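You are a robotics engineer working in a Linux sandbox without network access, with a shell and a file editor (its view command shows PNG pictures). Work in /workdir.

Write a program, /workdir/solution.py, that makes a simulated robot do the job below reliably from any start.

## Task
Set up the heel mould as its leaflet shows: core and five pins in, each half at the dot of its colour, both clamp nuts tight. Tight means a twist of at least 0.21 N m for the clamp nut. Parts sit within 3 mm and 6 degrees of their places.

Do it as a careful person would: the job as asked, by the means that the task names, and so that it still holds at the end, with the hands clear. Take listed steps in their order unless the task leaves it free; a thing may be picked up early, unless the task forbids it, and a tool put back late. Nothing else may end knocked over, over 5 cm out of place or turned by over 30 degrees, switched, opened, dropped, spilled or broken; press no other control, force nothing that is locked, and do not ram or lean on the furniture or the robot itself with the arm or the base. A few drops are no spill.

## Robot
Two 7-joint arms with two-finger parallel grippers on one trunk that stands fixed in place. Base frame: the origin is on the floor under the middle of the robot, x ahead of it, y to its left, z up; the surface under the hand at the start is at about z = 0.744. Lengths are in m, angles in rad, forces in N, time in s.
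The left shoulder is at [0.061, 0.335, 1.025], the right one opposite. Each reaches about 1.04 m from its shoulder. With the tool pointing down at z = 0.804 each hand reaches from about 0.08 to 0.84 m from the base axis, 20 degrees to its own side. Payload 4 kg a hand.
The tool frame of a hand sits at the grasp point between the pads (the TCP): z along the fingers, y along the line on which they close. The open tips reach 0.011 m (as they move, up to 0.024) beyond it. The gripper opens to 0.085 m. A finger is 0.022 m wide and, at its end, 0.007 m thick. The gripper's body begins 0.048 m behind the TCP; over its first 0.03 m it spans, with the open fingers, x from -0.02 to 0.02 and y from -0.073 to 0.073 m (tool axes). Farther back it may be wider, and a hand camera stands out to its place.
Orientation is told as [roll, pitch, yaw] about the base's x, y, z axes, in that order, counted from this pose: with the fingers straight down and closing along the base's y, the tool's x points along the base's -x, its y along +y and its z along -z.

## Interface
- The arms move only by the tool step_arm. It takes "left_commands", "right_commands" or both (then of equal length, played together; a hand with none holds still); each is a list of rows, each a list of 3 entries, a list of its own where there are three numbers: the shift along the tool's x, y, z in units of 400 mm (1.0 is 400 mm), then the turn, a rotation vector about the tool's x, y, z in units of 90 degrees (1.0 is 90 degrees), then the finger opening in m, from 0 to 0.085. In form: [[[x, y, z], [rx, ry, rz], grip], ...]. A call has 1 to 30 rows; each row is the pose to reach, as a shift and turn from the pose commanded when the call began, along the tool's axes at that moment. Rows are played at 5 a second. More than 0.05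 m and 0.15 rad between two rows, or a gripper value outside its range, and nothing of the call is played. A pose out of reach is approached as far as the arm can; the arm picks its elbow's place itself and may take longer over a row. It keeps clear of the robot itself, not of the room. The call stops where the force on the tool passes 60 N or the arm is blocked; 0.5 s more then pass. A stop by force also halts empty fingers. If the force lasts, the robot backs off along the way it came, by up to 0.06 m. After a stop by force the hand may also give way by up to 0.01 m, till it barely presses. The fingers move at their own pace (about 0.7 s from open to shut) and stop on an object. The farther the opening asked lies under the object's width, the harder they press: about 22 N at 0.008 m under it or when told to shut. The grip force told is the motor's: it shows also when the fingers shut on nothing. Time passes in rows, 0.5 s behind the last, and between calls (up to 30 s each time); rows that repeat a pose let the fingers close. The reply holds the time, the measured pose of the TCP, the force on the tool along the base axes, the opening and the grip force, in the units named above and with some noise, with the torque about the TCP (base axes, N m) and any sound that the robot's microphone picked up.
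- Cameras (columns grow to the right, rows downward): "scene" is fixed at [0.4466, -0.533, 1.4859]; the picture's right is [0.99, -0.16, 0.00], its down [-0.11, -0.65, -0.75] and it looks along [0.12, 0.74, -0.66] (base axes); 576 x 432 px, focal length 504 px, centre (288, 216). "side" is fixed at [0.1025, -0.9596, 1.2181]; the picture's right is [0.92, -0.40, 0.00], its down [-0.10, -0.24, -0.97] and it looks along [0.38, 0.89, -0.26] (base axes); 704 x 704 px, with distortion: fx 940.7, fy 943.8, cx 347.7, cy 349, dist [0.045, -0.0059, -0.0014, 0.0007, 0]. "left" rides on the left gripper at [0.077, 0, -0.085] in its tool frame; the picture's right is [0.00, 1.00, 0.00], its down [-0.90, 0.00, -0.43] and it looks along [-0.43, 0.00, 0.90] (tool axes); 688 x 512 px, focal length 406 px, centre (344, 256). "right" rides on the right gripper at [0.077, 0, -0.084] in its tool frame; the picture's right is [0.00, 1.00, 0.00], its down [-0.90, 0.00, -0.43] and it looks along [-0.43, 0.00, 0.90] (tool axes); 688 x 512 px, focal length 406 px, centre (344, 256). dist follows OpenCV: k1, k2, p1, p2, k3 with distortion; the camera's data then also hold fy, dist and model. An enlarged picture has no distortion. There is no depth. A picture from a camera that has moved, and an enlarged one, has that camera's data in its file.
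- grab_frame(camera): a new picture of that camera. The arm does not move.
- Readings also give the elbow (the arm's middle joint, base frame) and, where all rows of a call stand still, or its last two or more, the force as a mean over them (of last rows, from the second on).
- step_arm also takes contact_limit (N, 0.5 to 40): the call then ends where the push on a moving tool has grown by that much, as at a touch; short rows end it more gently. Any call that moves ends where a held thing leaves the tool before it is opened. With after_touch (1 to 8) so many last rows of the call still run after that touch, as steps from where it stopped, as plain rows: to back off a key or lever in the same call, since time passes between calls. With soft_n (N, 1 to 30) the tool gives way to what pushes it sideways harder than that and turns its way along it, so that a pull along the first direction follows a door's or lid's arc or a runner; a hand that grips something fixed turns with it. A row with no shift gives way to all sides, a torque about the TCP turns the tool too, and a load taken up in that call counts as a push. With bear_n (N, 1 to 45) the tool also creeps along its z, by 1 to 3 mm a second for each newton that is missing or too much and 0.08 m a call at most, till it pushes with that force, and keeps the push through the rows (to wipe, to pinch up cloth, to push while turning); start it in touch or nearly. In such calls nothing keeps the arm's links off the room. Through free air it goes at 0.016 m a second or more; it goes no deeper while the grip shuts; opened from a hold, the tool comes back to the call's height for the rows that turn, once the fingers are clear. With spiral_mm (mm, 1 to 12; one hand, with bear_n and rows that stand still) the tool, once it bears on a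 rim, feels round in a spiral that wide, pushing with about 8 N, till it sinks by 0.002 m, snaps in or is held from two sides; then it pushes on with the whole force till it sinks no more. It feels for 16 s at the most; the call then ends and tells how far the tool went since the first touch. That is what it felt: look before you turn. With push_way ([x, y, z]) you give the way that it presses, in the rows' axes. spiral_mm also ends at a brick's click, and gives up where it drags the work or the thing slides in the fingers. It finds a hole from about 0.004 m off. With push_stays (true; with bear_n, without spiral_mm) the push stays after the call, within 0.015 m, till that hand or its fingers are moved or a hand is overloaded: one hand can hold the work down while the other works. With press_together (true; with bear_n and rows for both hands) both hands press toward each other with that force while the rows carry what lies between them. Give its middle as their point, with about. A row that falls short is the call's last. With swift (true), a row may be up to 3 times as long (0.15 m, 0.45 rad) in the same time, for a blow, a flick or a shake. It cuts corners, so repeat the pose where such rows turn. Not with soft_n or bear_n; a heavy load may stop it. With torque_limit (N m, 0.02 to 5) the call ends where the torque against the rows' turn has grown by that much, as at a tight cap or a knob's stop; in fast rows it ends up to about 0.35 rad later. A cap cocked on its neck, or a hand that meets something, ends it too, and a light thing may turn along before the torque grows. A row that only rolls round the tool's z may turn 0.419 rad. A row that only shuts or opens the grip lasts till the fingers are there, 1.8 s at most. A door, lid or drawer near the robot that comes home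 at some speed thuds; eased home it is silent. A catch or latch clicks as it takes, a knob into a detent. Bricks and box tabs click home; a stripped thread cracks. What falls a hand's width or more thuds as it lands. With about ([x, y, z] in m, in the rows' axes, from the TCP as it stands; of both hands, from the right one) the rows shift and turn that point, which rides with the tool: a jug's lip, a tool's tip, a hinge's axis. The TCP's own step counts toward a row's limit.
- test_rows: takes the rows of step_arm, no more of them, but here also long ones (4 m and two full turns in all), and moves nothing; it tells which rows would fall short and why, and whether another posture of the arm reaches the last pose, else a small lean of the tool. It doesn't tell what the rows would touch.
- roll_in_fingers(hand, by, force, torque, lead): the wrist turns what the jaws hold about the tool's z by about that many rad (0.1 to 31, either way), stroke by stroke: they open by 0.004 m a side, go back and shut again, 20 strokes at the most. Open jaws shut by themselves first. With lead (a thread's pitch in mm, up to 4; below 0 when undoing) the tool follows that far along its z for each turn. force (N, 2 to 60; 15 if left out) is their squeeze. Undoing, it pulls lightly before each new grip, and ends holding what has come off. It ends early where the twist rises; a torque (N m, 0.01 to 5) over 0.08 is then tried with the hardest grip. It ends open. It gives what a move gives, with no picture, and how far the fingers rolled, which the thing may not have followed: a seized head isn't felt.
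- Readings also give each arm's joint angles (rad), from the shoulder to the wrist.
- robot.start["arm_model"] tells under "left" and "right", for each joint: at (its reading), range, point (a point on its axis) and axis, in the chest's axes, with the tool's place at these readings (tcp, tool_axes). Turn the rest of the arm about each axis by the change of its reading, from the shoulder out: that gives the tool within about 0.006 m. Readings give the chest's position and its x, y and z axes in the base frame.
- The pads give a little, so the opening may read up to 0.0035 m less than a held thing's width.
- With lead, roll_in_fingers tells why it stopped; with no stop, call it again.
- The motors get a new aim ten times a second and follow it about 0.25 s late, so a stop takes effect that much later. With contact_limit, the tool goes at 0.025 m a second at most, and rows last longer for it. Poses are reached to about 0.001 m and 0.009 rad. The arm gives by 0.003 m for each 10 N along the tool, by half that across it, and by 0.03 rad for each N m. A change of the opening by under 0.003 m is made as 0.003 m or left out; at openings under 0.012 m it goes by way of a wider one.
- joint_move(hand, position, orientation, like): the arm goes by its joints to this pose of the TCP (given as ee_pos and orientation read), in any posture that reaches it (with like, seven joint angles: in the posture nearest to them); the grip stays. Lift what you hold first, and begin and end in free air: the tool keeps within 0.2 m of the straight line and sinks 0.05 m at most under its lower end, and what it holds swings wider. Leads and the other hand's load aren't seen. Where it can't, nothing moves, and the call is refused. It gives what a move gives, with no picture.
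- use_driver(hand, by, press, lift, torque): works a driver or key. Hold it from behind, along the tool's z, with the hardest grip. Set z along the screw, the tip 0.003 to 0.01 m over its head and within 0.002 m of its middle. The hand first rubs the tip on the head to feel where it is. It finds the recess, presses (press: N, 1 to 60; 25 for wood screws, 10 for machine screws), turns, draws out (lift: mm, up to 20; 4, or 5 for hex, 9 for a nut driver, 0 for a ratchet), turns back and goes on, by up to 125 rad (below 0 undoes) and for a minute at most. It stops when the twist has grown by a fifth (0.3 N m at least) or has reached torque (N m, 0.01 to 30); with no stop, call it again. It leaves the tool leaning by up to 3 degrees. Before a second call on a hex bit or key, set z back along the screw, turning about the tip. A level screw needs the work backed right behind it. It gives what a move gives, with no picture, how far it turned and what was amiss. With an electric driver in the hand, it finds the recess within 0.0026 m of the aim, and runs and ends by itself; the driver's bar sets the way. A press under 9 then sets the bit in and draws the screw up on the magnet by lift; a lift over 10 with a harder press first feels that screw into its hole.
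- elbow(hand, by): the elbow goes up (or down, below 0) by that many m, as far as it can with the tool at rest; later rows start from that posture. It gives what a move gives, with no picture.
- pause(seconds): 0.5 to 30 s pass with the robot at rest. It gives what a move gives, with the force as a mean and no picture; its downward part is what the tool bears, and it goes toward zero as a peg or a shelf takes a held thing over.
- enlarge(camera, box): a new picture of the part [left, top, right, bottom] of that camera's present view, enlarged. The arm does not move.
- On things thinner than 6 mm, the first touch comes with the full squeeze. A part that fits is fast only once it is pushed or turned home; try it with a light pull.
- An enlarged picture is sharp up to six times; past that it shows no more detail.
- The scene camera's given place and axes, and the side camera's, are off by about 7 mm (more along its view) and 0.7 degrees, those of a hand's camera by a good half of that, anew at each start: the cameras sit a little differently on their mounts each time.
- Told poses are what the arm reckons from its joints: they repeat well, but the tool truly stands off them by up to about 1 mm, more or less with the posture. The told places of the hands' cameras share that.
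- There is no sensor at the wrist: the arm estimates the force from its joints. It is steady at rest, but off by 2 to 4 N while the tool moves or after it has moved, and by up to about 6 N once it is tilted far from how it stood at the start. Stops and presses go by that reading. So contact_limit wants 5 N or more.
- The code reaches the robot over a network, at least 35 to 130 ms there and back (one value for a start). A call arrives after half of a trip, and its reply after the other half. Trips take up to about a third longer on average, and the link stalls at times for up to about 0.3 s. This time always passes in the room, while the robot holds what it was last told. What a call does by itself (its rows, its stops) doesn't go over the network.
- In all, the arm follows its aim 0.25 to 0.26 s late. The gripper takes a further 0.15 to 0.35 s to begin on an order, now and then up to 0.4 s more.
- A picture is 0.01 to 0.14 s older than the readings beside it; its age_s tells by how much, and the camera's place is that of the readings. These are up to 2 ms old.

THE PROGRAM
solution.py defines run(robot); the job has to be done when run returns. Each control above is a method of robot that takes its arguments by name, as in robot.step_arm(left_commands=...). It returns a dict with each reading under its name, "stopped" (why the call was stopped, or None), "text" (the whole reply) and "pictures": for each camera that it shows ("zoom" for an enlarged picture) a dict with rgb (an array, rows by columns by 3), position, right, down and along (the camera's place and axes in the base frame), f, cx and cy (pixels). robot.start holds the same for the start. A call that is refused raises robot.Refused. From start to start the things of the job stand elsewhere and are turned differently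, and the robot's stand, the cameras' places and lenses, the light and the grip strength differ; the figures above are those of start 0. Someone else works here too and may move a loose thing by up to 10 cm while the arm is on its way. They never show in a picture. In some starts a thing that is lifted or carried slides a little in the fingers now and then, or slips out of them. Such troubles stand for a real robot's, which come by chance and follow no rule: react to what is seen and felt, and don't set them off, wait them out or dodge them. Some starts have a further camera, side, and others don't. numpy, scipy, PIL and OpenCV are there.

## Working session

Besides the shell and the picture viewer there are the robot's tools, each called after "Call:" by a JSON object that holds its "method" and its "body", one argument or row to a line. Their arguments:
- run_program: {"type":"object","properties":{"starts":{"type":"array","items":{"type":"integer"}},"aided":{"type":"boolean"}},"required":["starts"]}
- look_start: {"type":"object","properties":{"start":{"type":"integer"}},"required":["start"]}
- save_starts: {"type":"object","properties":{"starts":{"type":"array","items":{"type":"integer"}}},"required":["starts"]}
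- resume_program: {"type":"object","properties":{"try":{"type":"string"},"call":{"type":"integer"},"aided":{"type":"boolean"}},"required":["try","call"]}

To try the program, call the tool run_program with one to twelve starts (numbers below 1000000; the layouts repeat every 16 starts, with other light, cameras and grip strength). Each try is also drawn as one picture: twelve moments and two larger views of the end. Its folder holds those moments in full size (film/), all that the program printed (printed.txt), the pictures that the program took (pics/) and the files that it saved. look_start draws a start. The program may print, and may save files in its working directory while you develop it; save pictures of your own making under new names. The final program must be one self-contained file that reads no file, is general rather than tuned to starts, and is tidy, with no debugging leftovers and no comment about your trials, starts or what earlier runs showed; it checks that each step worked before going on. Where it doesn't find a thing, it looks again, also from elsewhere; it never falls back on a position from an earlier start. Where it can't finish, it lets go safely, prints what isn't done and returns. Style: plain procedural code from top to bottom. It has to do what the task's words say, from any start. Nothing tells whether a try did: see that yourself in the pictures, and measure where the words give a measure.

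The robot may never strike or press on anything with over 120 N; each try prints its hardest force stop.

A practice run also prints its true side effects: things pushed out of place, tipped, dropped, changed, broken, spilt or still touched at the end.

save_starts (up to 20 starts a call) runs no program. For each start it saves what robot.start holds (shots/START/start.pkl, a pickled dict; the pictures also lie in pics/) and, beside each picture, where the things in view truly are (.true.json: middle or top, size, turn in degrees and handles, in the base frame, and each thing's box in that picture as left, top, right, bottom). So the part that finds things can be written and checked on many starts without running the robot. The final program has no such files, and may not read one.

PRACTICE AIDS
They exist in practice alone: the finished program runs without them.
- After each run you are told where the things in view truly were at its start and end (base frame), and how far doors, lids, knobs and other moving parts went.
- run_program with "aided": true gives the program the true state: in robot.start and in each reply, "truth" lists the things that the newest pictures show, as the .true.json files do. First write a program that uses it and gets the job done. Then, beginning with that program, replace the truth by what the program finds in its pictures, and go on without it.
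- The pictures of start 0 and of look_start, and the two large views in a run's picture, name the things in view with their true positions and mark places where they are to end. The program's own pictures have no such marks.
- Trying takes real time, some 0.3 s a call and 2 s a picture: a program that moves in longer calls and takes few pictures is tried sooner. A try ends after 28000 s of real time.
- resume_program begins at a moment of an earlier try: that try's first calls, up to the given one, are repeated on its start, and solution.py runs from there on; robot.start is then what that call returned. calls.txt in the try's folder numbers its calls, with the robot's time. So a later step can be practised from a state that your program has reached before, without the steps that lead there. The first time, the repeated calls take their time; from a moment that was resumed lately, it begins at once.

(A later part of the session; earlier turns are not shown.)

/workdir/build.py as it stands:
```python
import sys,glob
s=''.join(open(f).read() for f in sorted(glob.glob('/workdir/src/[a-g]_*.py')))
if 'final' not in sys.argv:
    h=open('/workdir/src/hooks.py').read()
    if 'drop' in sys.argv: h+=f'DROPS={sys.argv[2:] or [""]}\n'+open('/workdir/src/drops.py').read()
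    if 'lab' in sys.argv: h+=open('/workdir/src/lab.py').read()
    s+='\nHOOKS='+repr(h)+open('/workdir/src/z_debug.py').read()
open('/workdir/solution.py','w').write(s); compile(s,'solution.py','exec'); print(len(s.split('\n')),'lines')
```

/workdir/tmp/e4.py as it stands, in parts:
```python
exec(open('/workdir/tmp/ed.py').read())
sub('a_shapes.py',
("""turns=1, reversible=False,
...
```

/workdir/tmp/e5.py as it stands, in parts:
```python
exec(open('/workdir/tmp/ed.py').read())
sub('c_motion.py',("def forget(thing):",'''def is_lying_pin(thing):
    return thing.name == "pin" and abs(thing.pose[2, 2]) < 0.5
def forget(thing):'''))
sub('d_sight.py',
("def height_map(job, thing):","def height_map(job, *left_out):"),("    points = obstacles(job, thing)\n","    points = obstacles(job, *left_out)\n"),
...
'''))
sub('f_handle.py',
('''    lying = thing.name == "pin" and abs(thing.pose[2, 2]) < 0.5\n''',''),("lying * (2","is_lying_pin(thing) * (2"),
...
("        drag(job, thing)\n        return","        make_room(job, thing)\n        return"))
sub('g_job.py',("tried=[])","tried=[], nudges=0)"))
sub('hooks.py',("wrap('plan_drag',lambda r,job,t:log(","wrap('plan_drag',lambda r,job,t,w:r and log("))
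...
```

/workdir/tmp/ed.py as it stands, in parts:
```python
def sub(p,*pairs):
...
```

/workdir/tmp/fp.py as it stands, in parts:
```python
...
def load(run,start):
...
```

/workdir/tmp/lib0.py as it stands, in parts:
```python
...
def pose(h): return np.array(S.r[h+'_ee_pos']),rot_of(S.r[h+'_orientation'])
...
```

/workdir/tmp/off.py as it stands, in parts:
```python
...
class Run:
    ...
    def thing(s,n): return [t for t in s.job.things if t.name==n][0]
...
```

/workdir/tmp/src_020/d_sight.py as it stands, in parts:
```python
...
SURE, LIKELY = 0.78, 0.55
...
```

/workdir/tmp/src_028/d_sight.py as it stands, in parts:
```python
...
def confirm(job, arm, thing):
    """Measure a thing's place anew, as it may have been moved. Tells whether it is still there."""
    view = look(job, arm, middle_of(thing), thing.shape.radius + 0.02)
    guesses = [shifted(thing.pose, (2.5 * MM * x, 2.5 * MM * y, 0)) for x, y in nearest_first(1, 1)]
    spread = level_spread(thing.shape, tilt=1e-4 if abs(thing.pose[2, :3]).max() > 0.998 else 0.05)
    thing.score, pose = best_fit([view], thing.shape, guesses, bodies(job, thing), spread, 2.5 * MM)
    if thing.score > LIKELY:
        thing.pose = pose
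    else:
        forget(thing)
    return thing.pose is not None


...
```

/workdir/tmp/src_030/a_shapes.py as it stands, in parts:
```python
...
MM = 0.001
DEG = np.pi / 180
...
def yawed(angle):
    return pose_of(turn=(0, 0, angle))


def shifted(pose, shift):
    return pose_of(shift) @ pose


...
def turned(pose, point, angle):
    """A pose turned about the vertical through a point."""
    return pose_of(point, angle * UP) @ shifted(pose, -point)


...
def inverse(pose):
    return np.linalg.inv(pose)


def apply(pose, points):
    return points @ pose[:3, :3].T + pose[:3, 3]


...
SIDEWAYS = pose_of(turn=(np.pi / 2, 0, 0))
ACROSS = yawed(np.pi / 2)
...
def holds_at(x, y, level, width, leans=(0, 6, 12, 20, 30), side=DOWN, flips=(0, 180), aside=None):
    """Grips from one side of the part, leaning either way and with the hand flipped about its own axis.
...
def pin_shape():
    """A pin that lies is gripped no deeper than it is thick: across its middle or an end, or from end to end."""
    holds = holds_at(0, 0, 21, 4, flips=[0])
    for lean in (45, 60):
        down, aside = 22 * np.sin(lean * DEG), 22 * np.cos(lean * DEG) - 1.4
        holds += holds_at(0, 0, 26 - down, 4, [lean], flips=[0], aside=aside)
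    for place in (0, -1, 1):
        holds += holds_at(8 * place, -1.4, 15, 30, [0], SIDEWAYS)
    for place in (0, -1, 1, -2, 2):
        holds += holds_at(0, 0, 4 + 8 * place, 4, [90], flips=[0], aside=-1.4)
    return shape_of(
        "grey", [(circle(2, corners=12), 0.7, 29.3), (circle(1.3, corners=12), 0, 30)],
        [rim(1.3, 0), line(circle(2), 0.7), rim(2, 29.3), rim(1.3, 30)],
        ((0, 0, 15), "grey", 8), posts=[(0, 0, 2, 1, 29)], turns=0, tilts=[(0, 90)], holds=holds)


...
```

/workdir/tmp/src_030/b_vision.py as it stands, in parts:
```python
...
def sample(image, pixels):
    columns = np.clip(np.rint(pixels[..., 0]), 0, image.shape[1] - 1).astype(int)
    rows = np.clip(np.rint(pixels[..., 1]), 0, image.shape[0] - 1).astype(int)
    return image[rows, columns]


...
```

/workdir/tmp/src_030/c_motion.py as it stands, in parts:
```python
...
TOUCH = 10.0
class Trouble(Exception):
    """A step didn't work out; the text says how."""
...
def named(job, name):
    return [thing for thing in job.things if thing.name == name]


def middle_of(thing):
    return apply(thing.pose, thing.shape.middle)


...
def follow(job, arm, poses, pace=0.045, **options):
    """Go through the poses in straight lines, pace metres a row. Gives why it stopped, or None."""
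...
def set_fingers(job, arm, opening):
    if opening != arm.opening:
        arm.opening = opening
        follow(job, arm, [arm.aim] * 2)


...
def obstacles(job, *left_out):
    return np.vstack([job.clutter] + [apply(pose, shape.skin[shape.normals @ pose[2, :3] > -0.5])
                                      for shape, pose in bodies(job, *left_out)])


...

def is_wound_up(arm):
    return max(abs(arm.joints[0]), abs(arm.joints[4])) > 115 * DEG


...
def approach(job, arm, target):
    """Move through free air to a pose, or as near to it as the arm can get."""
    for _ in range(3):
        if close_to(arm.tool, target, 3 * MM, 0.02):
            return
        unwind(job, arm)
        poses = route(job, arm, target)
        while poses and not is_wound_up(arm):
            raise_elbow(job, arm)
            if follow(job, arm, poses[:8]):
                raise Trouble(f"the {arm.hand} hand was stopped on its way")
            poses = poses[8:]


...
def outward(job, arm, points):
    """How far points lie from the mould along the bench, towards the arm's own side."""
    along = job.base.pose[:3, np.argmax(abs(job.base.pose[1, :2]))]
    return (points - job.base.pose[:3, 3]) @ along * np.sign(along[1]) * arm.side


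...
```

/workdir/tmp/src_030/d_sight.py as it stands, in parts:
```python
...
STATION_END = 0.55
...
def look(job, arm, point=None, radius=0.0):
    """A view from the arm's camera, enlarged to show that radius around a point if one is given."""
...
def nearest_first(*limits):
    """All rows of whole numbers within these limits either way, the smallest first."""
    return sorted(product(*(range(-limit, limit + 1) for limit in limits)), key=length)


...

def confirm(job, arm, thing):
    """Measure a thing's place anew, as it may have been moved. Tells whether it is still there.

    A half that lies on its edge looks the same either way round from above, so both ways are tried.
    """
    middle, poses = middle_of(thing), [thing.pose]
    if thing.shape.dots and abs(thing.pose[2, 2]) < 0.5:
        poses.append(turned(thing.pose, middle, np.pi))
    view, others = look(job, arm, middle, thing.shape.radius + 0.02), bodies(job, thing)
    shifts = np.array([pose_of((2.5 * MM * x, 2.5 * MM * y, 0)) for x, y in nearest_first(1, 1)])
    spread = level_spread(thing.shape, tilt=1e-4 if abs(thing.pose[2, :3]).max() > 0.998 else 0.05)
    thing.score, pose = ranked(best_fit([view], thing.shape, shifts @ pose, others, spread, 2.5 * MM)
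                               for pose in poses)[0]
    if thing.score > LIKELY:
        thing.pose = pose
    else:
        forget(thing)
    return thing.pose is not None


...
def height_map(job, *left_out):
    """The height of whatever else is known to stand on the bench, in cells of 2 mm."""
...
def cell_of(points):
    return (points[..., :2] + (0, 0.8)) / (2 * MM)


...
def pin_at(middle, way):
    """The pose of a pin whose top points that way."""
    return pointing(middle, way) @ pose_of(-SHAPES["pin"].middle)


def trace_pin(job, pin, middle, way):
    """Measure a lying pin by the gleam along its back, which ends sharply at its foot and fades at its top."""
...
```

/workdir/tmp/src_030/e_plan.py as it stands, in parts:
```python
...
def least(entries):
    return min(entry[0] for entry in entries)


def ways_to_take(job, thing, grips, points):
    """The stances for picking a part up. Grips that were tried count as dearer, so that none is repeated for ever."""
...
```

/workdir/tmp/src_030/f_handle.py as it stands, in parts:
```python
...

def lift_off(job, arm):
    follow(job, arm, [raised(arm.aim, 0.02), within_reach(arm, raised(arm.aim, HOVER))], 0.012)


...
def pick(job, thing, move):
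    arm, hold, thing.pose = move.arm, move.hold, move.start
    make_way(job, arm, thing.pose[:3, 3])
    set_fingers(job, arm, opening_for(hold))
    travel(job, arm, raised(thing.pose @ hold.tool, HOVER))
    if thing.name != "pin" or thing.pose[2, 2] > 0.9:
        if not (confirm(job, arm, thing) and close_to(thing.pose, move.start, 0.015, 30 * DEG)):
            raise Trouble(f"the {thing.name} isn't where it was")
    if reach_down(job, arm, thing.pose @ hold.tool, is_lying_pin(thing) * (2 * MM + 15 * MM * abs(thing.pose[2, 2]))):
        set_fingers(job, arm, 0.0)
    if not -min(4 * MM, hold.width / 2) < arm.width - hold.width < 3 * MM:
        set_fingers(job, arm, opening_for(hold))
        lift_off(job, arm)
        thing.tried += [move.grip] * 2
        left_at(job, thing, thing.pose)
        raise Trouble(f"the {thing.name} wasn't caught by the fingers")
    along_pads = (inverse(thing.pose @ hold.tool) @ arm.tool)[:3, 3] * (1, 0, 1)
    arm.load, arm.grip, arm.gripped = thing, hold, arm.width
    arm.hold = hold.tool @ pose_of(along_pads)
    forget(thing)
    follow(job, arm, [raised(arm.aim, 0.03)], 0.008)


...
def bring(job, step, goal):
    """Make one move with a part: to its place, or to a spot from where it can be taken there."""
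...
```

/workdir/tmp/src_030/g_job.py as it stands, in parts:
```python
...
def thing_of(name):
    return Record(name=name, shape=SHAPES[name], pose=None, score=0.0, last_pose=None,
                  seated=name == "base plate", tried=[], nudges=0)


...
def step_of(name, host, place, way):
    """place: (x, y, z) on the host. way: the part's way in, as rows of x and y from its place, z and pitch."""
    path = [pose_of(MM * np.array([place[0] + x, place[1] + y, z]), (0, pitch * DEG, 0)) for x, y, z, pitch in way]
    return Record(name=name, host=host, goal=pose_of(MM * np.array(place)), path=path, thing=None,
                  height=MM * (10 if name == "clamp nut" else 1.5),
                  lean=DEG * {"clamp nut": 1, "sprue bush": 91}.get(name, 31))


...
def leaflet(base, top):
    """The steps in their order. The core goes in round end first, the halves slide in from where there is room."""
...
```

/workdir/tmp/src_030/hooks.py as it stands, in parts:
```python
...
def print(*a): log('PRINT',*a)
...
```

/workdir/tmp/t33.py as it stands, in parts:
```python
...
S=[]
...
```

View /workdir/tmp/a.png

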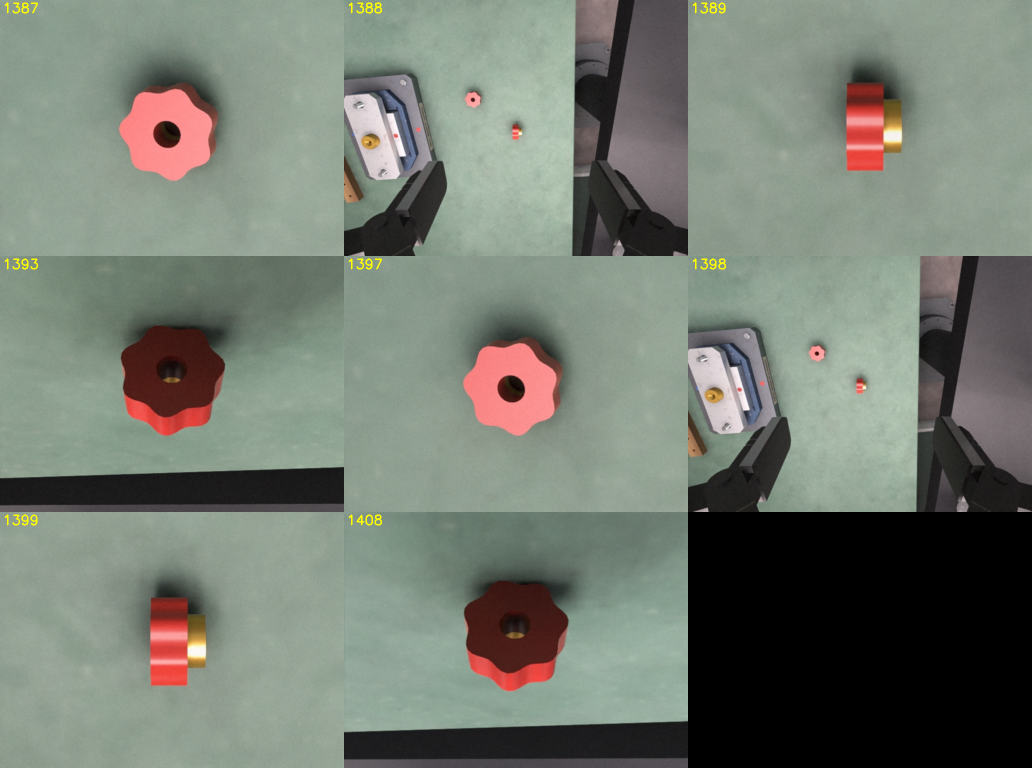

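```bash
cd /workdir && export OMP_NUM_THREADS=1 OPENBLAS_NUM_THREADS=1; cat tmp/ed.py; cat > tmp/e60.py <<'E'
exec(open('/workdir/tmp/ed.py').read())
sub('a_shapes.py',
('''    for place in (0, -1, 1):
        holds += holds_at(8 * place, -1.4, 15, 30, [0], SIDEWAYS)
    for place in (0, -1, 1, -2, 2):
        holds += holds_at(0, 0, 4 + 8 * place, 4, [90], flips=[0], aside=-1.4)
''','''    for aside in (0, -8, 8, -15, 15):
        holds += holds_at(aside, -1.4, 15, 30, [0], SIDEWAYS)
        holds += holds_at(0, -1.4, 15 + aside, 4, (0, 14) if abs(aside) < 10 else [0], SIDEWAYS @ ACROSS)
'''))
sub('c_motion.py',
('''            if follow(job, arm, poses[:8]):
                raise Trouble(f"the {arm.hand} hand was stopped on its way")
            poses = poses[8:]
''','''            count = stride(job, arm)
            if follow(job, arm, poses[:count]):
                raise Trouble(f"the {arm.hand} hand was stopped on its way")
            poses = poses[count:]
'''),
('''def is_wound_up(arm):''','''def stride(job, arm):
    """How many poses of a route to go before the elbow is checked again: few near the station's end."""
    margin = STATION_END if job.base.pose is None else STATION_END - outward(job, arm, arm.elbow)
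    return int(np.clip((margin - 0.07) / 0.03, 2, 8))


def is_wound_up(arm):'''))
sub('d_sight.py',
(('def confirm(job, arm, thing):','    view, others = look(job, arm, middle'),'''def lookalikes(thing):
    """A thing's pose, and those that look the same from above: a half on its edge turned round, a nut rolled on."""
    if thing.shape.dots and abs(thing.pose[2, 2]) < 0.5:
        return [thing.pose, turned(thing.pose, middle_of(thing), np.pi)]
    if thing.name == "clamp nut" and abs(thing.pose[2, 2]) < 0.9:
        return [thing.pose @ yawed(turn * 10 * DEG) for turn, in nearest_first(2)]
    return [thing.pose]


def confirm(job, arm, thing):
    """Measure a thing's place anew, as it may have been moved. Tells whether it is still there."""
'''),
('look(job, arm, middle, thing.shape.radius + 0.02)','look(job, arm, middle_of(thing), thing.shape.radius + 0.02)'),
('''                               for pose in poses)[0]
    if thing.score > LIKELY:''','''                               for pose in lookalikes(thing))[0]
    if thing.score > LIKELY:'''))
sub('f_handle.py',
('''def lift_off(job, arm):''','''def close_in(job, arm, point):
    """Slide the open fingers along till a point lies well between their pads, or till they touch something."""
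    aside = apply(inverse(arm.aim), point)[0]
    shift = (aside - np.clip(aside, -7 * MM, 7 * MM)) * arm.aim[:3, 0] * (1, 1, 0)
    follow(job, arm, [shifted(arm.aim, shift)], 0.002, contact_limit=TOUCH)


def lift_off(job, arm):'''),
('move.start, 0.015, 30 * DEG','move.start, 0.015, 9 * DEG'),
('''abs(thing.pose[2, 2]))):
        set_fingers(job, arm, 0.0)''','''abs(thing.pose[2, 2]))):
        if thing.name == "pin" and hold.width > 0.02:
            close_in(job, arm, middle_of(thing))
        set_fingers(job, arm, 0.0)'''))
sub('g_job.py',
('height=MM * (10 if name == "clamp nut" else 1.5),','height=MM * {"clamp nut": 10, "pin": 2.2}.get(name, 1.5),'))
E
python3 tmp/e60.py && grep -n -A22 "^def lookalikes" src/d_sight.py | tail -16
cat > src/lab.py <<'E'
def run(robot):
    d='/workdir/runs/030_start5/'; j=pickle.load(open(d+'job.pkl','rb')); S=pickle.load(open(d+'states.pkl','rb'))
    T,A,_=S[max(k for k in S if k<=864)]
    job=Record(robot=robot,floor=j.floor,clutter=j.clutter,room=j.room,things=[Record(**{**vars(thing_of(t['name'])),**t}) for t in T],arms=[Record(**{**a,'load':None}) for a in A])
    job.base,job.rack=named(job,'base plate')+named(job,'pin rack'); steps=leaflet(job.base,*named(job,'top plate'))
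    pin=next(t for t in named(job,'pin') if not t.seated and t.pose is None); pin.tried=[]
    trace_pin(job,pin,np.array([.663,-.083,.7322]),np.array([0.07,-1.,0]))
    for _ in range(3):
        try: bring(job,Record(**{**vars(steps[4]),'thing':pin}),job.base.pose@steps[4].goal)
        except Trouble as e: print(e)
        if pin.pose is None: break
E
python3 build.py lab; tail -3 runs/030_start5/calls.txt; sed -n 860,866p runs/030_start5/calls.txt | cut -c1-100
```

```text
def sub(p,*pairs):
    p='/workdir/src/'+p if '/' not in p else p
    s=open(p).read()
    for a,b in pairs:
        if isinstance(a,tuple):
            i=s.index(a[0]); j=s.index(a[1],i+1) if a[1] else len(s); s=s[:i]+b+s[j:]
        else:
            assert a in s,(p,a); s=s.replace(a,b)
    open(p,'w').write(s)
212-
213-
214-def confirm(job, arm, thing):
215-    """Measure a thing's place anew, as it may have been moved. Tells whether it is still there."""
216-    view, others = look(job, arm, middle_of(thing), thing.shape.radius + 0.02), bodies(job, thing)
217-    shifts = np.array([pose_of((2.5 * MM * x, 2.5 * MM * y, 0)) for x, y in nearest_first(1, 1)])
218-    spread = level_spread(thing.shape, tilt=1e-4 if abs(thing.pose[2, :3]).max() > 0.998 else 0.05)
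219-    thing.score, pose = ranked(best_fit([view], thing.shape, shifts @ pose, others, spread, 2.5 * MM)
220-                               for pose in lookalikes(thing))[0]
221-    if thing.score > LIKELY:
222-        thing.pose = pose
223-    else:
224-        forget(thing)
225-    return thing.pose is not None
226-
227-
2067 lines
1290 2108.2 s step_arm
1291 2111.0 s step_arm
1292 2112.8 s step_arm
860 1299.6 s elbow
861 1301.8 s step_arm
862 1303.5 s elbow
863 1304.3 s step_arm
864 1304.4 s enlarge
865 1328.5 s step_arm
866 1330.7 s step_arm
```

Call:
{"method": "resume_program", "body": {
  "try": "030_start5",
  "call": 864,
  "aided": true
}}

```text
start 5: the program ran to its end; ended at 1407 s after 54 calls; force stops 0; side effects: none; picture: runs/032_start5/film.png
truly, at the start (base frame, m): pocket core middle [0.395, 0.037, 0.743], turned -108.0 degrees; core pin middle [0.711, 0.018, 0.75], turned -93.0 degrees; core pin middle [0.709, -0.014, 0.75], turned -93.0 degrees; core pin middle [0.707, -0.046, 0.75], turned -93.0 degrees; core pin middle [0.706, -0.078, 0.75], turned -93.0 degrees; core pin middle [0.704, -0.11, 0.75], turned -93.0 degrees; chase frame middle [0.587, -0.318, 0.737], turned 7.0 degrees; red dot mould half middle [0.632, 0.077, 0.743], turned -104.0 degrees; blue dot mould half middle [0.741, 0.104, 0.743], turned 73.0 degrees; top plate middle [0.565, 0.222, 0.737], turned -178.0 degrees; sprue bush middle [0.718, -0.301, 0.743], turned -98.0 degrees; clamp nut middle [0.456, -0.149, 0.739], turned 61.0 degrees; clamp nut middle [0.39, -0.228, 0.739], turned 84.0 degrees; red block heel middle [0.491, -0.52, 0.753], turned -82.0 degrees; red block heel middle [0.576, -0.526, 0.753], turned -114.0 degrees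; bush stand middle [0.729, -0.227, 0.74], turned -94.0 degrees
truly, at the end (base frame, m): pocket core middle [0.584, -0.102, 0.753], turned -94.0 degrees; core pin middle [0.602, -0.087, 0.755], turned -110.0 degrees; core pin middle [0.567, -0.084, 0.755], turned -139.0 degrees; core pin middle [0.582, -0.127, 0.755], turned -44.0 degrees; core pin middle [0.715, -0.078, 0.75], turned -123.0 degrees; core pin middle [0.714, -0.11, 0.75], turned 164.0 degrees; chase frame middle [0.587, -0.318, 0.737], turned 7.0 degrees; red dot mould half middle [0.632, 0.077, 0.743], turned -104.0 degrees; blue dot mould half middle [0.741, 0.104, 0.743], turned 73.0 degrees; top plate middle [0.565, 0.222, 0.737], turned -178.0 degrees; sprue bush middle [0.718, -0.301, 0.743], turned -98.0 degrees; clamp nut middle [0.456, -0.149, 0.739], turned 61.0 degrees; clamp nut middle [0.39, -0.228, 0.739], turned 84.0 degrees; core pin rack middle [0.717, -0.046, 0.738], turned -93.0 degrees; bush stand middle [0.729, -0.227, 0.74], turned -94.0 degrees; mould leaflet middle [0.897, -0.143, 0.863], turned -91.0 degrees
```

```bash
cd /workdir && grep -v "stops so far: 1 | None" runs/032_start5/log.txt | cut -c1-230
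```

```text
[1 1304s]  TRACED 0.87 (662.1 -69.7 732.2 | 94.0 90.0 0.0) err [-0.9 -0.7  0.2] tilt 90 yaw 176.0
[1 1304s] PLAN pin right RELAY 0.03 (676.0 -85.7 754.1 | 0.0 -0.0 176.0) (422.5 12.0 754.1 | 0.0 0.0 120.0)
[15 1337s]  picked 0.0301 0.0301 37.0
[20 1348s]  lowered (-0.1 1.0 0.1 | 0.1 0.2 -0.1) [-0.2, -0.6, 3.6]
[35 1370s]  TRACED 0.83 (427.8 32.0 732.2 | 150.0 90.0 0.0) err [-1.1 -0.5  0.2] tilt 90 yaw 120.0
[35 1370s] PLAN pin left RELAY 0.004 (397.5 14.4 755.5 | 0.0 -45.0 30.0) (693.1 -82.8 776.9 | 0.0 45.0 -166.9)
[43 1391s]  picked 0.004 0.004 32.6
[50 1400s]  load pin 0.88 (-0.9 0.0 1.3 | -0.1 1.7 -0.2)  err [-0.  -0.4 -0.9] tilt 1 yaw -123.0
[51 1402s]  steered (-0.0 -0.4 0.2 | 0.1 -0.1 0.2)
[52 1404s]  lowered (0.3 0.2 -0.7 | 0.1 -0.1 0.1) [-1.9, 1.0, 1.4]
[54 1407s] cpu 13
```

```bash
cd /workdir && export OMP_NUM_THREADS=1 OPENBLAS_NUM_THREADS=1; ls runs | tr '\n' ' '; cat > tmp/t51.py <<'E'
exec(open('/workdir/tmp/off.py').read())
seen=set()
for d in sorted(glob.glob('runs/0[23]*/job.pkl'))[::-1]:
    run,st=int(d[5:8]),int(d.split('start')[1].split('/')[0])
    if st%16 in seen or st%2!=int(sys.argv[1]): continue
    seen.add(st%16); r=Run(run,st); j=r.job; j.rack=r.thing('pin rack'); pin=named(j,'pin')[2]; rng=np.random.default_rng(st)
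    H=height_map(j,pin); pts=obstacles(j,pin); grips=list(product(j.arms,pin.shape.holds)); rk=(inverse(j.base.pose)@j.rack.pose)[:3,3]
    out=[];t0=time.time()
    for kind in ('edge','free'):
        res=''
        while len(res)<(3 if kind=='edge' else 10):
            x=rk[0]+rng.uniform(-.08,.08); y=rng.uniform(.078,.17); a=rng.uniform(0,6.28)
            if kind=='edge': x=np.clip(x,-.08,.08); y=.0772; a=0
            m=apply(j.base.pose,np.array([x,y,-.0202])); w=j.base.pose[:3,:3]@(np.cos(a),np.sin(a),0)
            if kind=='free' and sample(H,cell_of(m+np.linspace(-.016,.016,9)[:,None]*w)).max()>j.floor+.002: continue
            pin.pose=pin_at(m,w); res+='+' if least(ways_to_take(j,pin,grips,pts))<np.inf else '-' if y<rk[1] else 'b'
        out.append(res)
    print(st,j.base.pose[:2,3],rk[:2],out,round(time.time()-t0),flush=True)
E
(timeout 560 python3 tmp/t51.py 0 > tmp/o0.txt 2>&1 &  timeout 560 python3 tmp/t51.py 1 > tmp/o1.txt 2>&1; wait); cat tmp/o0.txt tmp/o1.txt
```

```text
002_start0 003_start0 004_start0 005_start0 007_start2 008_start0 008_start10 008_start11 008_start2 008_start7 008_start9 009_start9 010_start4 011_start4 012_start4 013_start4 014_start4 015_start1 015_start3 015_start5 015_start6 015_start8 015_start9 016_start0 016_start11 016_start14 016_start2 016_start6 016_start7 017_start10 017_start12 017_start13 017_start15 017_start16 017_start8 018_start16 018_start19 019_start16 019_start20 020_start0 020_start16 020_start17 020_start18 020_start19 020_start20 021_start1 021_start19 021_start21 021_start22 021_start24 021_start27 022_start1 023_start1 023_start19 024_start21 024_start22 025_start1 026_start1 026_start2 026_start3 026_start4 027_start3 028_start0 028_start11 028_start15 028_start5 028_start7 028_start9 029_start11 029_start12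 029_start15 029_start5 029_start6 029_start7 030_start11 030_start12 030_start15 030_start5 030_start6 030_start7 031_start0 031_start16 031_start17 031_start19 031_start20 031_start21 032_start5 20 [ 0.561 -0.013] [-0.012  0.138] ['+++', '++++++++++'] 4
16 [0.638 0.1  ] [-0.026  0.142] ['+-+', '++++++++++'] 24
6 [0.575 0.079] [-0.078  0.148] ['+++', '++++++++++'] 4
12 [ 0.623 -0.029] [-0.086  0.135] ['+++', '++++++++++'] 13
2 [ 0.637 -0.139] [-0.019  0.124] ['---', '+++-++++++'] 46
24 [ 0.595 -0.047] [-0.016  0.133] ['+++', '++++++++++'] 36
21 [ 0.691 -0.014] [-0.069  0.119] ['+--', '-bb+++++b+'] 54
19 [0.661 0.059] [-0.137  0.107] ['---', '+++++++-++'] 43
17 [ 0.596 -0.105] [-0.03   0.128] ['+++', '++++-+++++'] 32
7 [ 0.596 -0.028] [-0.01   0.153] ['+++', '++++++++++'] 12
15 [0.641 0.05 ] [-0.054  0.122] ['+-+', '++++++++++'] 24
11 [ 0.629 -0.145] [-0.027  0.128] ['+++', '+-++++++++'] 25
9 [0.647 0.057] [-0.052  0.117] ['+++', '+++b+-+-++'] 54
```

```bash
cd /workdir && python3 build.py && cp -r src tmp/src_033
```

```text
2067 lines
```

Call:
{"method": "run_program", "body": {
  "starts": [34,38,39,40,41,42,43,44,45,46,47,53],
  "aided": true
}}

```text
start 34: the program ran to its end; ended at 1278 s after 582 calls; force stops 0; side effects: none; picture: runs/033_start34/film.png
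truly, at the start (base frame, m): pocket core middle [0.471, 0.045, 0.756], turned 63.0 degrees; core pin middle [0.759, -0.068, 0.763], turned -87.0 degrees; core pin middle [0.761, -0.1, 0.763], turned -87.0 degrees; core pin middle [0.762, -0.132, 0.763], turned -87.0 degrees; core pin middle [0.764, -0.164, 0.763], turned -87.0 degrees; core pin middle [0.766, -0.196, 0.763], turned -87.0 degrees; chase frame middle [0.646, -0.361, 0.749], turned 81.0 degrees; red dot mould half middle [0.581, 0.036, 0.756], turned 174.0 degrees; blue dot mould half middle [0.781, 0.058, 0.756], turned -168.0 degrees; top plate middle [0.632, 0.241, 0.75], turned -118.0 degrees; sprue bush middle [0.546, -0.15, 0.753], turned 25.0 degrees; clamp nut middle [0.453, -0.262, 0.752], turned 9.0 degrees; clamp nut middle [0.513, -0.408, 0.752], turned -111.0 degrees; red block heel middle [0.534, -0.55, 0.765], turned -84.0 degrees; red block heel middle [0.619, -0.559, 0.765], turned -116.0 degrees; gold trim plate middle [0.691, -0.496, 0.747], turned -81.0 degrees
truly, at the end (base frame, m): pocket core middle [0.637, -0.134, 0.766], turned -96.0 degrees; core pin middle [0.619, -0.148, 0.768], turned -95.0 degrees; core pin middle [0.652, -0.152, 0.768], turned -96.0 degrees; core pin middle [0.635, -0.16, 0.768], turned 144.0 degrees; core pin middle [0.621, -0.116, 0.768], turned 159.0 degrees; core pin middle [0.656, -0.12, 0.768], turned 159.0 degrees; chase frame middle [0.636, -0.138, 0.771], turned 84.0 degrees; red dot mould half middle [0.616, -0.137, 0.778], turned -96.0 degrees; blue dot mould half middle [0.657, -0.14, 0.778], turned -96.0 degrees; top plate middle [0.636, -0.139, 0.798], turned 84.0 degrees; sprue bush middle [0.636, -0.139, 0.804], turned -171.0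 degrees; clamp nut middle [0.63, -0.203, 0.814], turned -13.0 degrees; clamp nut middle [0.643, -0.074, 0.814], turned -40.0 degrees; red block heel middle [0.534, -0.55, 0.765], turned -84.0 degrees; red block heel middle [0.619, -0.559, 0.765], turned -116.0 degrees; gold trim plate middle [0.691, -0.496, 0.747], turned -81.0 degrees

start 38: the program ran to its end; ended at 1817 s after 897 calls; force stops 0; side effects: none; picture: runs/033_start38/film.png
truly, at the start (base frame, m): pocket core middle [0.393, 0.123, 0.759], turned 110.0 degrees; core pin middle [0.725, 0.228, 0.766], turned -97.0 degrees; core pin middle [0.721, 0.196, 0.766], turned -97.0 degrees; core pin middle [0.717, 0.164, 0.766], turned -97.0 degrees; core pin middle [0.713, 0.132, 0.766], turned -97.0 degrees; core pin middle [0.709, 0.101, 0.766], turned -97.0 degrees; chase frame middle [0.595, -0.135, 0.753], turned 111.0 degrees; red dot mould half middle [0.384, 0.317, 0.759], turned -175.0 degrees; blue dot mould half middle [0.658, 0.327, 0.759], turned 162.0 degrees; top plate middle [0.54, 0.468, 0.753], turned -44.0 degrees; sprue bush middle [0.764, -0.118, 0.759], turned 23.0 degrees; clamp nut middle [0.336, -0.007, 0.755], turned -41.0 degrees; clamp nut middle [0.367, -0.082, 0.755], turned -94.0 degrees; core pin rack middle [0.717, 0.164, 0.754], turned -97.0 degrees; red block heel middle [0.536, -0.344, 0.769], turned -75.0 degrees; bush stand middle [0.735, -0.023, 0.756], turned -87.0 degrees
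truly, at the end (base frame, m): pocket core middle [0.575, 0.083, 0.769], turned -87.0 degrees; core pin middle [0.592, 0.069, 0.771], turned 153.0 degrees; core pin middle [0.559, 0.067, 0.771], turned 139.0 degrees; core pin middle [0.576, 0.058, 0.771], turned -108.0 degrees; core pin middle [0.556, 0.098, 0.771], turned -101.0 degrees; core pin middle [0.591, 0.1, 0.771], turned -102.0 degrees; chase frame middle [0.574, 0.079, 0.775], turned 93.0 degrees; red dot mould half middle [0.554, 0.078, 0.781], turned -87.0 degrees; blue dot mould half middle [0.594, 0.08, 0.781], turned -87.0 degrees; top plate middle [0.574, 0.079, 0.801], turned -87.0 degrees; sprue bush middle [0.574, 0.079, 0.807], turned 24.0 degrees; clamp nut middle [0.571, 0.144, 0.817], turned 31.0 degrees; clamp nut middle [0.578, 0.014, 0.817], turned -99.0 degrees; red block heel middle [0.536, -0.344, 0.769], turned -75.0 degrees; red block heel middle [0.621, -0.339, 0.769], turned -107.0 degrees; gold trim plate middle [0.683, -0.266, 0.75], turned -72.0 degrees

start 39: the program ran to its end; ended at 1205 s after 571 calls; force stops 0; side effects: none; picture: runs/033_start39/film.png
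truly, at the start (base frame, m): pocket core middle [0.438, 0.171, 0.755], turned -12.0 degrees; core pin middle [0.769, 0.028, 0.762], turned -108.0 degrees; core pin middle [0.759, -0.002, 0.762], turned -108.0 degrees; core pin middle [0.75, -0.033, 0.762], turned -108.0 degrees; core pin middle [0.74, -0.063, 0.762], turned -108.0 degrees; core pin middle [0.73, -0.094, 0.762], turned -108.0 degrees; chase frame middle [0.694, -0.269, 0.748], turned 146.0 degrees; red dot mould half middle [0.583, 0.128, 0.755], turned -96.0 degrees; blue dot mould half middle [0.732, 0.123, 0.755], turned 51.0 degrees; top plate middle [0.66, 0.285, 0.749], turned -134.0 degrees; sprue bush middle [0.461, -0.026, 0.754], turned 129.0 degrees; clamp nut middle [0.488, -0.167, 0.751], turned 106.0 degrees; clamp nut middle [0.517, -0.244, 0.751], turned 178.0 degrees; red block heel middle [0.495, -0.44, 0.764], turned -84.0 degrees; red block heel middle [0.58, -0.448, 0.764], turned -116.0 degrees; gold trim plate middle [0.652, -0.385, 0.746], turned -81.0 degrees
truly, at the end (base frame, m): pocket core middle [0.596, -0.025, 0.765], turned -95.0 degrees; core pin middle [0.579, -0.037, 0.767], turned 9.0 degrees; core pin middle [0.611, -0.041, 0.767], turned -110.0 degrees; core pin middle [0.594, -0.05, 0.767], turned 143.0 degrees; core pin middle [0.58, -0.006, 0.767], turned -111.0 degrees; core pin middle [0.615, -0.009, 0.767], turned -96.0 degrees; chase frame middle [0.596, -0.027, 0.77], turned 85.0 degrees; red dot mould half middle [0.575, -0.026, 0.777], turned -95.0 degrees; blue dot mould half middle [0.616, -0.029, 0.777], turned -95.0 degrees; top plate middle [0.596, -0.028, 0.797], turned -96.0 degrees; sprue bush middle [0.597, -0.028, 0.803], turned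 10.0 degrees; clamp nut middle [0.59, -0.093, 0.813], turned 135.0 degrees; clamp nut middle [0.602, 0.037, 0.813], turned -89.0 degrees; red block heel middle [0.495, -0.44, 0.764], turned -84.0 degrees; red block heel middle [0.58, -0.448, 0.764], turned -116.0 degrees; gold trim plate middle [0.652, -0.385, 0.746], turned -81.0 degrees

start 40: the program ran to its end; ended at 1192 s after 546 calls; force stops 0; side effects: none; picture: runs/033_start40/film.png
truly, at the start (base frame, m): pocket core middle [0.468, 0.084, 0.751], turned -164.0 degrees; core pin middle [0.721, 0.035, 0.758], turned -84.0 degrees; core pin middle [0.725, 0.003, 0.758], turned -84.0 degrees; core pin middle [0.728, -0.029, 0.758], turned -84.0 degrees; core pin middle [0.731, -0.061, 0.758], turned -84.0 degrees; core pin middle [0.734, -0.092, 0.758], turned -84.0 degrees; chase frame middle [0.659, -0.262, 0.744], turned -89.0 degrees; red dot mould half middle [0.599, 0.151, 0.751], turned -125.0 degrees; blue dot mould half middle [0.726, 0.153, 0.751], turned -56.0 degrees; top plate middle [0.743, 0.29, 0.745], turned -171.0 degrees; sprue bush middle [0.789, -0.229, 0.75], turned 137.0 degrees; clamp nut middle [0.522, -0.267, 0.747], turned 40.0 degrees; clamp nut middle [0.588, -0.4, 0.747], turned -143.0 degrees
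truly, at the end (base frame, m): pocket core middle [0.595, -0.044, 0.761], turned -89.0 degrees; core pin middle [0.578, -0.059, 0.763], turned -105.0 degrees; core pin middle [0.611, -0.058, 0.763], turned -90.0 degrees; core pin middle [0.595, -0.07, 0.763], turned 151.0 degrees; core pin middle [0.577, -0.027, 0.763], turned -75.0 degrees; core pin middle [0.612, -0.027, 0.763], turned 166.0 degrees; chase frame middle [0.595, -0.047, 0.766], turned -89.0 degrees; red dot mould half middle [0.574, -0.048, 0.773], turned -89.0 degrees; blue dot mould half middle [0.615, -0.047, 0.773], turned -89.0 degrees; top plate middle [0.595, -0.048, 0.793], turned -89.0 degrees; sprue bush middle [0.595, -0.048, 0.799], turned 154.0 degrees; clamp nut middle [0.596, -0.113, 0.809], turned -94.0 degrees; clamp nut middle [0.594, 0.017, 0.809], turned -79.0 degrees; red block heel middle [0.542, -0.469, 0.76], turned -77.0 degrees; red block heel middle [0.627, -0.467, 0.76], turned -109.0 degrees; gold trim plate middle [0.691, -0.396, 0.742], turned -74.0 degrees

start 41: the program ran to its end; ended at 1319 s after 581 calls; force stops 0; side effects: none; picture: runs/033_start41/film.png
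truly, at the start (base frame, m): pocket core middle [0.559, 0.199, 0.754], turned -131.0 degrees; core pin middle [0.745, 0.179, 0.761], turned -76.0 degrees; core pin middle [0.753, 0.148, 0.761], turned -76.0 degrees; core pin middle [0.761, 0.117, 0.761], turned -76.0 degrees; core pin middle [0.769, 0.086, 0.761], turned -76.0 degrees; core pin middle [0.777, 0.055, 0.761], turned -76.0 degrees; chase frame middle [0.651, -0.139, 0.748], turned -74.0 degrees; red dot mould half middle [0.549, 0.295, 0.754], turned -15.0 degrees; blue dot mould half middle [0.674, 0.261, 0.754], turned -80.0 degrees; top plate middle [0.641, 0.43, 0.748], turned -5.0 degrees; sprue bush middle [0.827, 0.14, 0.754], turned -172.0 degrees; clamp nut middle [0.479, -0.068, 0.75], turned -141.0 degrees; clamp nut middle [0.541, -0.155, 0.75], turned -127.0 degrees; core pin rack middle [0.761, 0.117, 0.749], turned -76.0 degrees; red block heel middle [0.612, -0.365, 0.764], turned -74.0 degrees
truly, at the end (base frame, m): pocket core middle [0.647, 0.061, 0.764], turned -86.0 degrees; core pin middle [0.664, 0.047, 0.766], turned -176.0 degrees; core pin middle [0.631, 0.045, 0.766], turned 154.0 degrees; core pin middle [0.648, 0.036, 0.766], turned 48.0 degrees; core pin middle [0.628, 0.077, 0.766], turned 101.0 degrees; core pin middle [0.663, 0.079, 0.766], turned -87.0 degrees; chase frame middle [0.646, 0.057, 0.77], turned -87.0 degrees; red dot mould half middle [0.626, 0.056, 0.776], turned -87.0 degrees; blue dot mould half middle [0.666, 0.059, 0.776], turned -87.0 degrees; top plate middle [0.647, 0.057, 0.796], turned 93.0 degrees; sprue bush middle [0.648, 0.057, 0.803], turned -166.0 degrees; clamp nut middle [0.651, -0.007, 0.812], turned -138.0 degrees; clamp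 nut middle [0.643, 0.122, 0.812], turned 125.0 degrees; red block heel middle [0.612, -0.365, 0.764], turned -74.0 degrees; red block heel middle [0.697, -0.36, 0.764], turned -106.0 degrees; gold trim plate middle [0.758, -0.286, 0.745], turned -71.0 degrees

start 42: the simulator could not run this start; take another

start 43: the program ran to its end; ended at 1333 s after 624 calls; force stops 0; side effects: none; picture: runs/033_start43/film.png
truly, at the start (base frame, m): pocket core middle [0.436, 0.047, 0.755], turned -20.0 degrees; core pin middle [0.774, -0.067, 0.762], turned -104.0 degrees; core pin middle [0.767, -0.098, 0.762], turned -104.0 degrees; core pin middle [0.759, -0.129, 0.762], turned -104.0 degrees; core pin middle [0.752, -0.16, 0.762], turned -104.0 degrees; core pin middle [0.744, -0.191, 0.762], turned -104.0 degrees; chase frame middle [0.613, -0.315, 0.749], turned -14.0 degrees; red dot mould half middle [0.518, -0.023, 0.755], turned -133.0 degrees; blue dot mould half middle [0.732, 0.06, 0.755], turned -113.0 degrees; top plate middle [0.698, 0.245, 0.749], turned 61.0 degrees; sprue bush middle [0.738, -0.421, 0.755], turned -138.0 degrees; clamp nut middle [0.468, -0.122, 0.751], turned 149.0 degrees; clamp nut middle [0.439, -0.273, 0.751], turned -4.0 degrees; red block heel middle [0.534, -0.558, 0.765], turned -83.0 degrees; red block heel middle [0.618, -0.564, 0.765], turned -115.0 degrees; gold trim plate middle [0.689, -0.5, 0.746], turned -80.0 degrees
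truly, at the end (base frame, m): pocket core middle [0.63, -0.14, 0.765], turned -95.0 degrees; core pin middle [0.612, -0.154, 0.767], turned 26.0 degrees; core pin middle [0.644, -0.157, 0.767], turned -80.0 degrees; core pin middle [0.627, -0.166, 0.767], turned 130.0 degrees; core pin middle [0.613, -0.122, 0.767], turned 145.0 degrees; core pin middle [0.649, -0.125, 0.767], turned -95.0 degrees; chase frame middle [0.629, -0.144, 0.771], turned -95.0 degrees; red dot mould half middle [0.609, -0.142, 0.777], turned -95.0 degrees; blue dot mould half middle [0.65, -0.145, 0.777], turned -95.0 degrees; top plate middle [0.63, -0.144, 0.797], turned -95.0 degrees; sprue bush middle [0.63, -0.143, 0.804], turned -113.0 degrees; clamp nut middle [0.624, -0.209, 0.813], turned -9.0 degrees; clamp nut middle [0.635, -0.079, 0.813], turned 50.0 degrees; red block heel middle [0.534, -0.558, 0.765], turned -83.0 degrees; red block heel middle [0.618, -0.564, 0.765], turned -115.0 degrees; gold trim plate middle [0.689, -0.5, 0.746], turned -80.0 degrees

start 44: the program ran to its end; ended at 1230 s after 577 calls; force stops 0; side effects: none; picture: runs/033_start44/film.png
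truly, at the start (base frame, m): pocket core middle [0.44, 0.051, 0.755], turned 45.0 degrees; core pin middle [0.74, 0.13, 0.762], turned -82.0 degrees; core pin middle [0.745, 0.099, 0.762], turned -82.0 degrees; core pin middle [0.75, 0.067, 0.762], turned -82.0 degrees; core pin middle [0.754, 0.035, 0.762], turned -82.0 degrees; core pin middle [0.759, 0.004, 0.762], turned -82.0 degrees; chase frame middle [0.728, -0.24, 0.748], turned -161.0 degrees; red dot mould half middle [0.468, 0.163, 0.755], turned 17.0 degrees; blue dot mould half middle [0.651, 0.176, 0.755], turned 134.0 degrees; top plate middle [0.695, 0.346, 0.749], turned -19.0 degrees; sprue bush middle [0.478, -0.004, 0.754], turned 175.0 degrees; clamp nut middle [0.448, -0.092, 0.751], turned 44.0 degrees; clamp nut middle [0.607, -0.341, 0.751], turned -64.0 degrees; red block heel middle [0.596, -0.452, 0.764], turned -73.0 degrees; red block heel middle [0.681, -0.445, 0.764], turned -105.0 degrees; gold trim plate middle [0.741, -0.37, 0.746], turned -70.0 degrees
truly, at the end (base frame, m): pocket core middle [0.622, -0.025, 0.765], turned -85.0 degrees; core pin middle [0.607, -0.042, 0.767], turned 155.0 degrees; core pin middle [0.639, -0.039, 0.767], turned -56.0 degrees; core pin middle [0.624, -0.051, 0.767], turned -86.0 degrees; core pin middle [0.603, -0.01, 0.767], turned -56.0 degrees; core pin middle [0.638, -0.007, 0.767], turned -88.0 degrees; chase frame middle [0.622, -0.029, 0.77], turned 95.0 degrees; red dot mould half middle [0.602, -0.031, 0.777], turned -85.0 degrees; blue dot mould half middle [0.642, -0.027, 0.777], turned -85.0 degrees; top plate middle [0.622, -0.03, 0.797], turned 95.0 degrees; sprue bush middle [0.622, -0.03, 0.803], turned 163.0 degrees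; clamp nut middle [0.617, 0.036, 0.813], turned -178.0 degrees; clamp nut middle [0.627, -0.094, 0.813], turned -50.0 degrees; red block heel middle [0.596, -0.452, 0.764], turned -73.0 degrees; red block heel middle [0.681, -0.445, 0.764], turned -105.0 degrees; gold trim plate middle [0.741, -0.37, 0.746], turned -70.0 degrees

start 45: the simulator could not run this start; take another

start 46: the program ran to its end; ended at 1250 s after 567 calls; force stops 0; side effects: none; picture: runs/033_start46/film.png
truly, at the start (base frame, m): pocket core middle [0.38, 0.226, 0.757], turned -77.0 degrees; core pin middle [0.741, 0.134, 0.764], turned -89.0 degrees; core pin middle [0.742, 0.102, 0.764], turned -89.0 degrees; core pin middle [0.742, 0.07, 0.764], turned -89.0 degrees; core pin middle [0.743, 0.038, 0.764], turned -89.0 degrees; core pin middle [0.743, 0.006, 0.764], turned -89.0 degrees; chase frame middle [0.643, -0.199, 0.75], turned -92.0 degrees; red dot mould half middle [0.454, 0.213, 0.757], turned -117.0 degrees; blue dot mould half middle [0.694, 0.232, 0.757], turned -143.0 degrees; top plate middle [0.6, 0.386, 0.751], turned 160.0 degrees; sprue bush middle [0.712, -0.042, 0.757], turned -77.0 degrees; clamp nut middle [0.4, -0.126, 0.753], turned 139.0 degrees; clamp nut middle [0.435, -0.187, 0.753], turned -26.0 degrees; red block heel middle [0.509, -0.39, 0.766], turned -80.0 degrees; red block heel middle [0.594, -0.393, 0.766], turned -112.0 degrees; gold trim plate middle [0.663, -0.326, 0.748], turned -77.0 degrees
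truly, at the end (base frame, m): pocket core middle [0.588, 0.03, 0.767], turned -92.0 degrees; core pin middle [0.571, 0.017, 0.769], turned 131.0 degrees; core pin middle [0.604, 0.015, 0.769], turned -62.0 degrees; core pin middle [0.587, 0.005, 0.769], turned 28.0 degrees; core pin middle [0.571, 0.048, 0.769], turned -92.0 degrees; core pin middle [0.607, 0.047, 0.769], turned 28.0 degrees; chase frame middle [0.588, 0.027, 0.772], turned -92.0 degrees; red dot mould half middle [0.568, 0.028, 0.779], turned -92.0 degrees; blue dot mould half middle [0.608, 0.026, 0.779], turned -92.0 degrees; top plate middle [0.587, 0.027, 0.799], turned -93.0 degrees; sprue bush middle [0.588, 0.027, 0.805], turned -62.0 degrees; clamp nut middle [0.585, -0.038, 0.815], turned 147.0 degrees; clamp nut middle [0.591, 0.092, 0.815], turned -81.0 degrees; red block heel middle [0.509, -0.39, 0.766], turned -80.0 degrees; red block heel middle [0.594, -0.393, 0.766], turned -112.0 degrees; gold trim plate middle [0.663, -0.326, 0.748], turned -77.0 degrees

start 47: the program ran to its end; ended at 1247 s after 586 calls; force stops 0; side effects: none; picture: runs/033_start47/film.png
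truly, at the start (base frame, m): pocket core middle [0.48, 0.047, 0.752], turned -112.0 degrees; core pin middle [0.738, 0.171, 0.759], turned -70.0 degrees; core pin middle [0.75, 0.141, 0.759], turned -70.0 degrees; core pin middle [0.761, 0.111, 0.759], turned -70.0 degrees; core pin middle [0.772, 0.081, 0.759], turned -70.0 degrees; core pin middle [0.783, 0.051, 0.759], turned -70.0 degrees; chase frame middle [0.49, -0.273, 0.745], turned -175.0 degrees; red dot mould half middle [0.646, 0.263, 0.752], turned -109.0 degrees; blue dot mould half middle [0.74, 0.28, 0.752], turned 64.0 degrees; top plate middle [0.488, 0.272, 0.746], turned -37.0 degrees; sprue bush middle [0.494, -0.157, 0.752], turned 114.0 degrees; clamp nut middle [0.464, -0.007, 0.748], turned -87.0 degrees; clamp nut middle [0.609, -0.125, 0.748], turned 160.0 degrees; red block heel middle [0.606, -0.374, 0.761], turned -75.0 degrees; red block heel middle [0.691, -0.369, 0.761], turned -107.0 degrees; gold trim plate middle [0.752, -0.295, 0.743], turned -72.0 degrees
truly, at the end (base frame, m): pocket core middle [0.641, 0.052, 0.762], turned -86.0 degrees; core pin middle [0.625, 0.037, 0.764], turned 153.0 degrees; core pin middle [0.658, 0.039, 0.764], turned -42.0 degrees; core pin middle [0.642, 0.027, 0.764], turned 46.0 degrees; core pin middle [0.622, 0.068, 0.764], turned -58.0 degrees; core pin middle [0.657, 0.07, 0.764], turned -71.0 degrees; chase frame middle [0.641, 0.049, 0.767], turned 94.0 degrees; red dot mould half middle [0.621, 0.047, 0.774], turned -87.0 degrees; blue dot mould half middle [0.661, 0.05, 0.774], turned -87.0 degrees; top plate middle [0.641, 0.049, 0.794], turned 93.0 degrees; sprue bush middle [0.641, 0.05, 0.8], turned 115.0 degrees; clamp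 nut middle [0.645, -0.016, 0.81], turned -86.0 degrees; clamp nut middle [0.637, 0.114, 0.81], turned 175.0 degrees; red block heel middle [0.606, -0.374, 0.761], turned -75.0 degrees; red block heel middle [0.691, -0.369, 0.761], turned -107.0 degrees; gold trim plate middle [0.752, -0.295, 0.743], turned -72.0 degrees

start 53: the program ran to its end; ended at 1237 s after 540 calls; force stops 0; side effects: none; picture: runs/033_start53/film.png
truly, at the start (base frame, m): pocket core middle [0.395, 0.037, 0.751], turned -108.0 degrees; core pin middle [0.711, 0.018, 0.757], turned -93.0 degrees; core pin middle [0.709, -0.014, 0.757], turned -93.0 degrees; core pin middle [0.707, -0.046, 0.757], turned -93.0 degrees; core pin middle [0.706, -0.078, 0.757], turned -93.0 degrees; core pin middle [0.704, -0.11, 0.757], turned -93.0 degrees; chase frame middle [0.587, -0.318, 0.744], turned 7.0 degrees; red dot mould half middle [0.632, 0.077, 0.75], turned -104.0 degrees; blue dot mould half middle [0.741, 0.104, 0.75], turned 73.0 degrees; top plate middle [0.565, 0.222, 0.744], turned -178.0 degrees; sprue bush middle [0.718, -0.301, 0.75], turned -98.0 degrees; clamp nut middle [0.456, -0.149, 0.746], turned 61.0 degrees; clamp nut middle [0.39, -0.228, 0.746], turned 84.0 degrees; core pin rack middle [0.707, -0.046, 0.745], turned -93.0 degrees; red block heel middle [0.491, -0.52, 0.76], turned -82.0 degrees; bush stand middle [0.729, -0.227, 0.747], turned -94.0 degrees
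truly, at the end (base frame, m): pocket core middle [0.584, -0.102, 0.761], turned -94.0 degrees; core pin middle [0.566, -0.115, 0.763], turned -109.0 degrees; core pin middle [0.581, -0.127, 0.763], turned -109.0 degrees; core pin middle [0.567, -0.084, 0.763], turned -94.0 degrees; core pin middle [0.602, -0.087, 0.763], turned -94.0 degrees; chase frame middle [0.583, -0.106, 0.766], turned -94.0 degrees; red dot mould half middle [0.562, -0.105, 0.772], turned -95.0 degrees; blue dot mould half middle [0.603, -0.107, 0.772], turned -95.0 degrees; top plate middle [0.584, -0.106, 0.792], turned -95.0 degrees; sprue bush middle [0.583, -0.106, 0.799], turned 50.0 degrees; clamp nut middle [0.588, -0.041, 0.808], turned -4.0 degrees; clamp nut middle [0.578, -0.17, 0.808], turned -74.0 degrees; red block heel middle [0.491, -0.52, 0.76], turned -82.0 degrees; red block heel middle [0.576, -0.526, 0.76], turned -114.0 degrees; gold trim plate middle [0.646, -0.461, 0.741], turned -79.0 degrees; gold trim plate middle [0.661, -0.538, 0.741], turned -104.0 degrees
```

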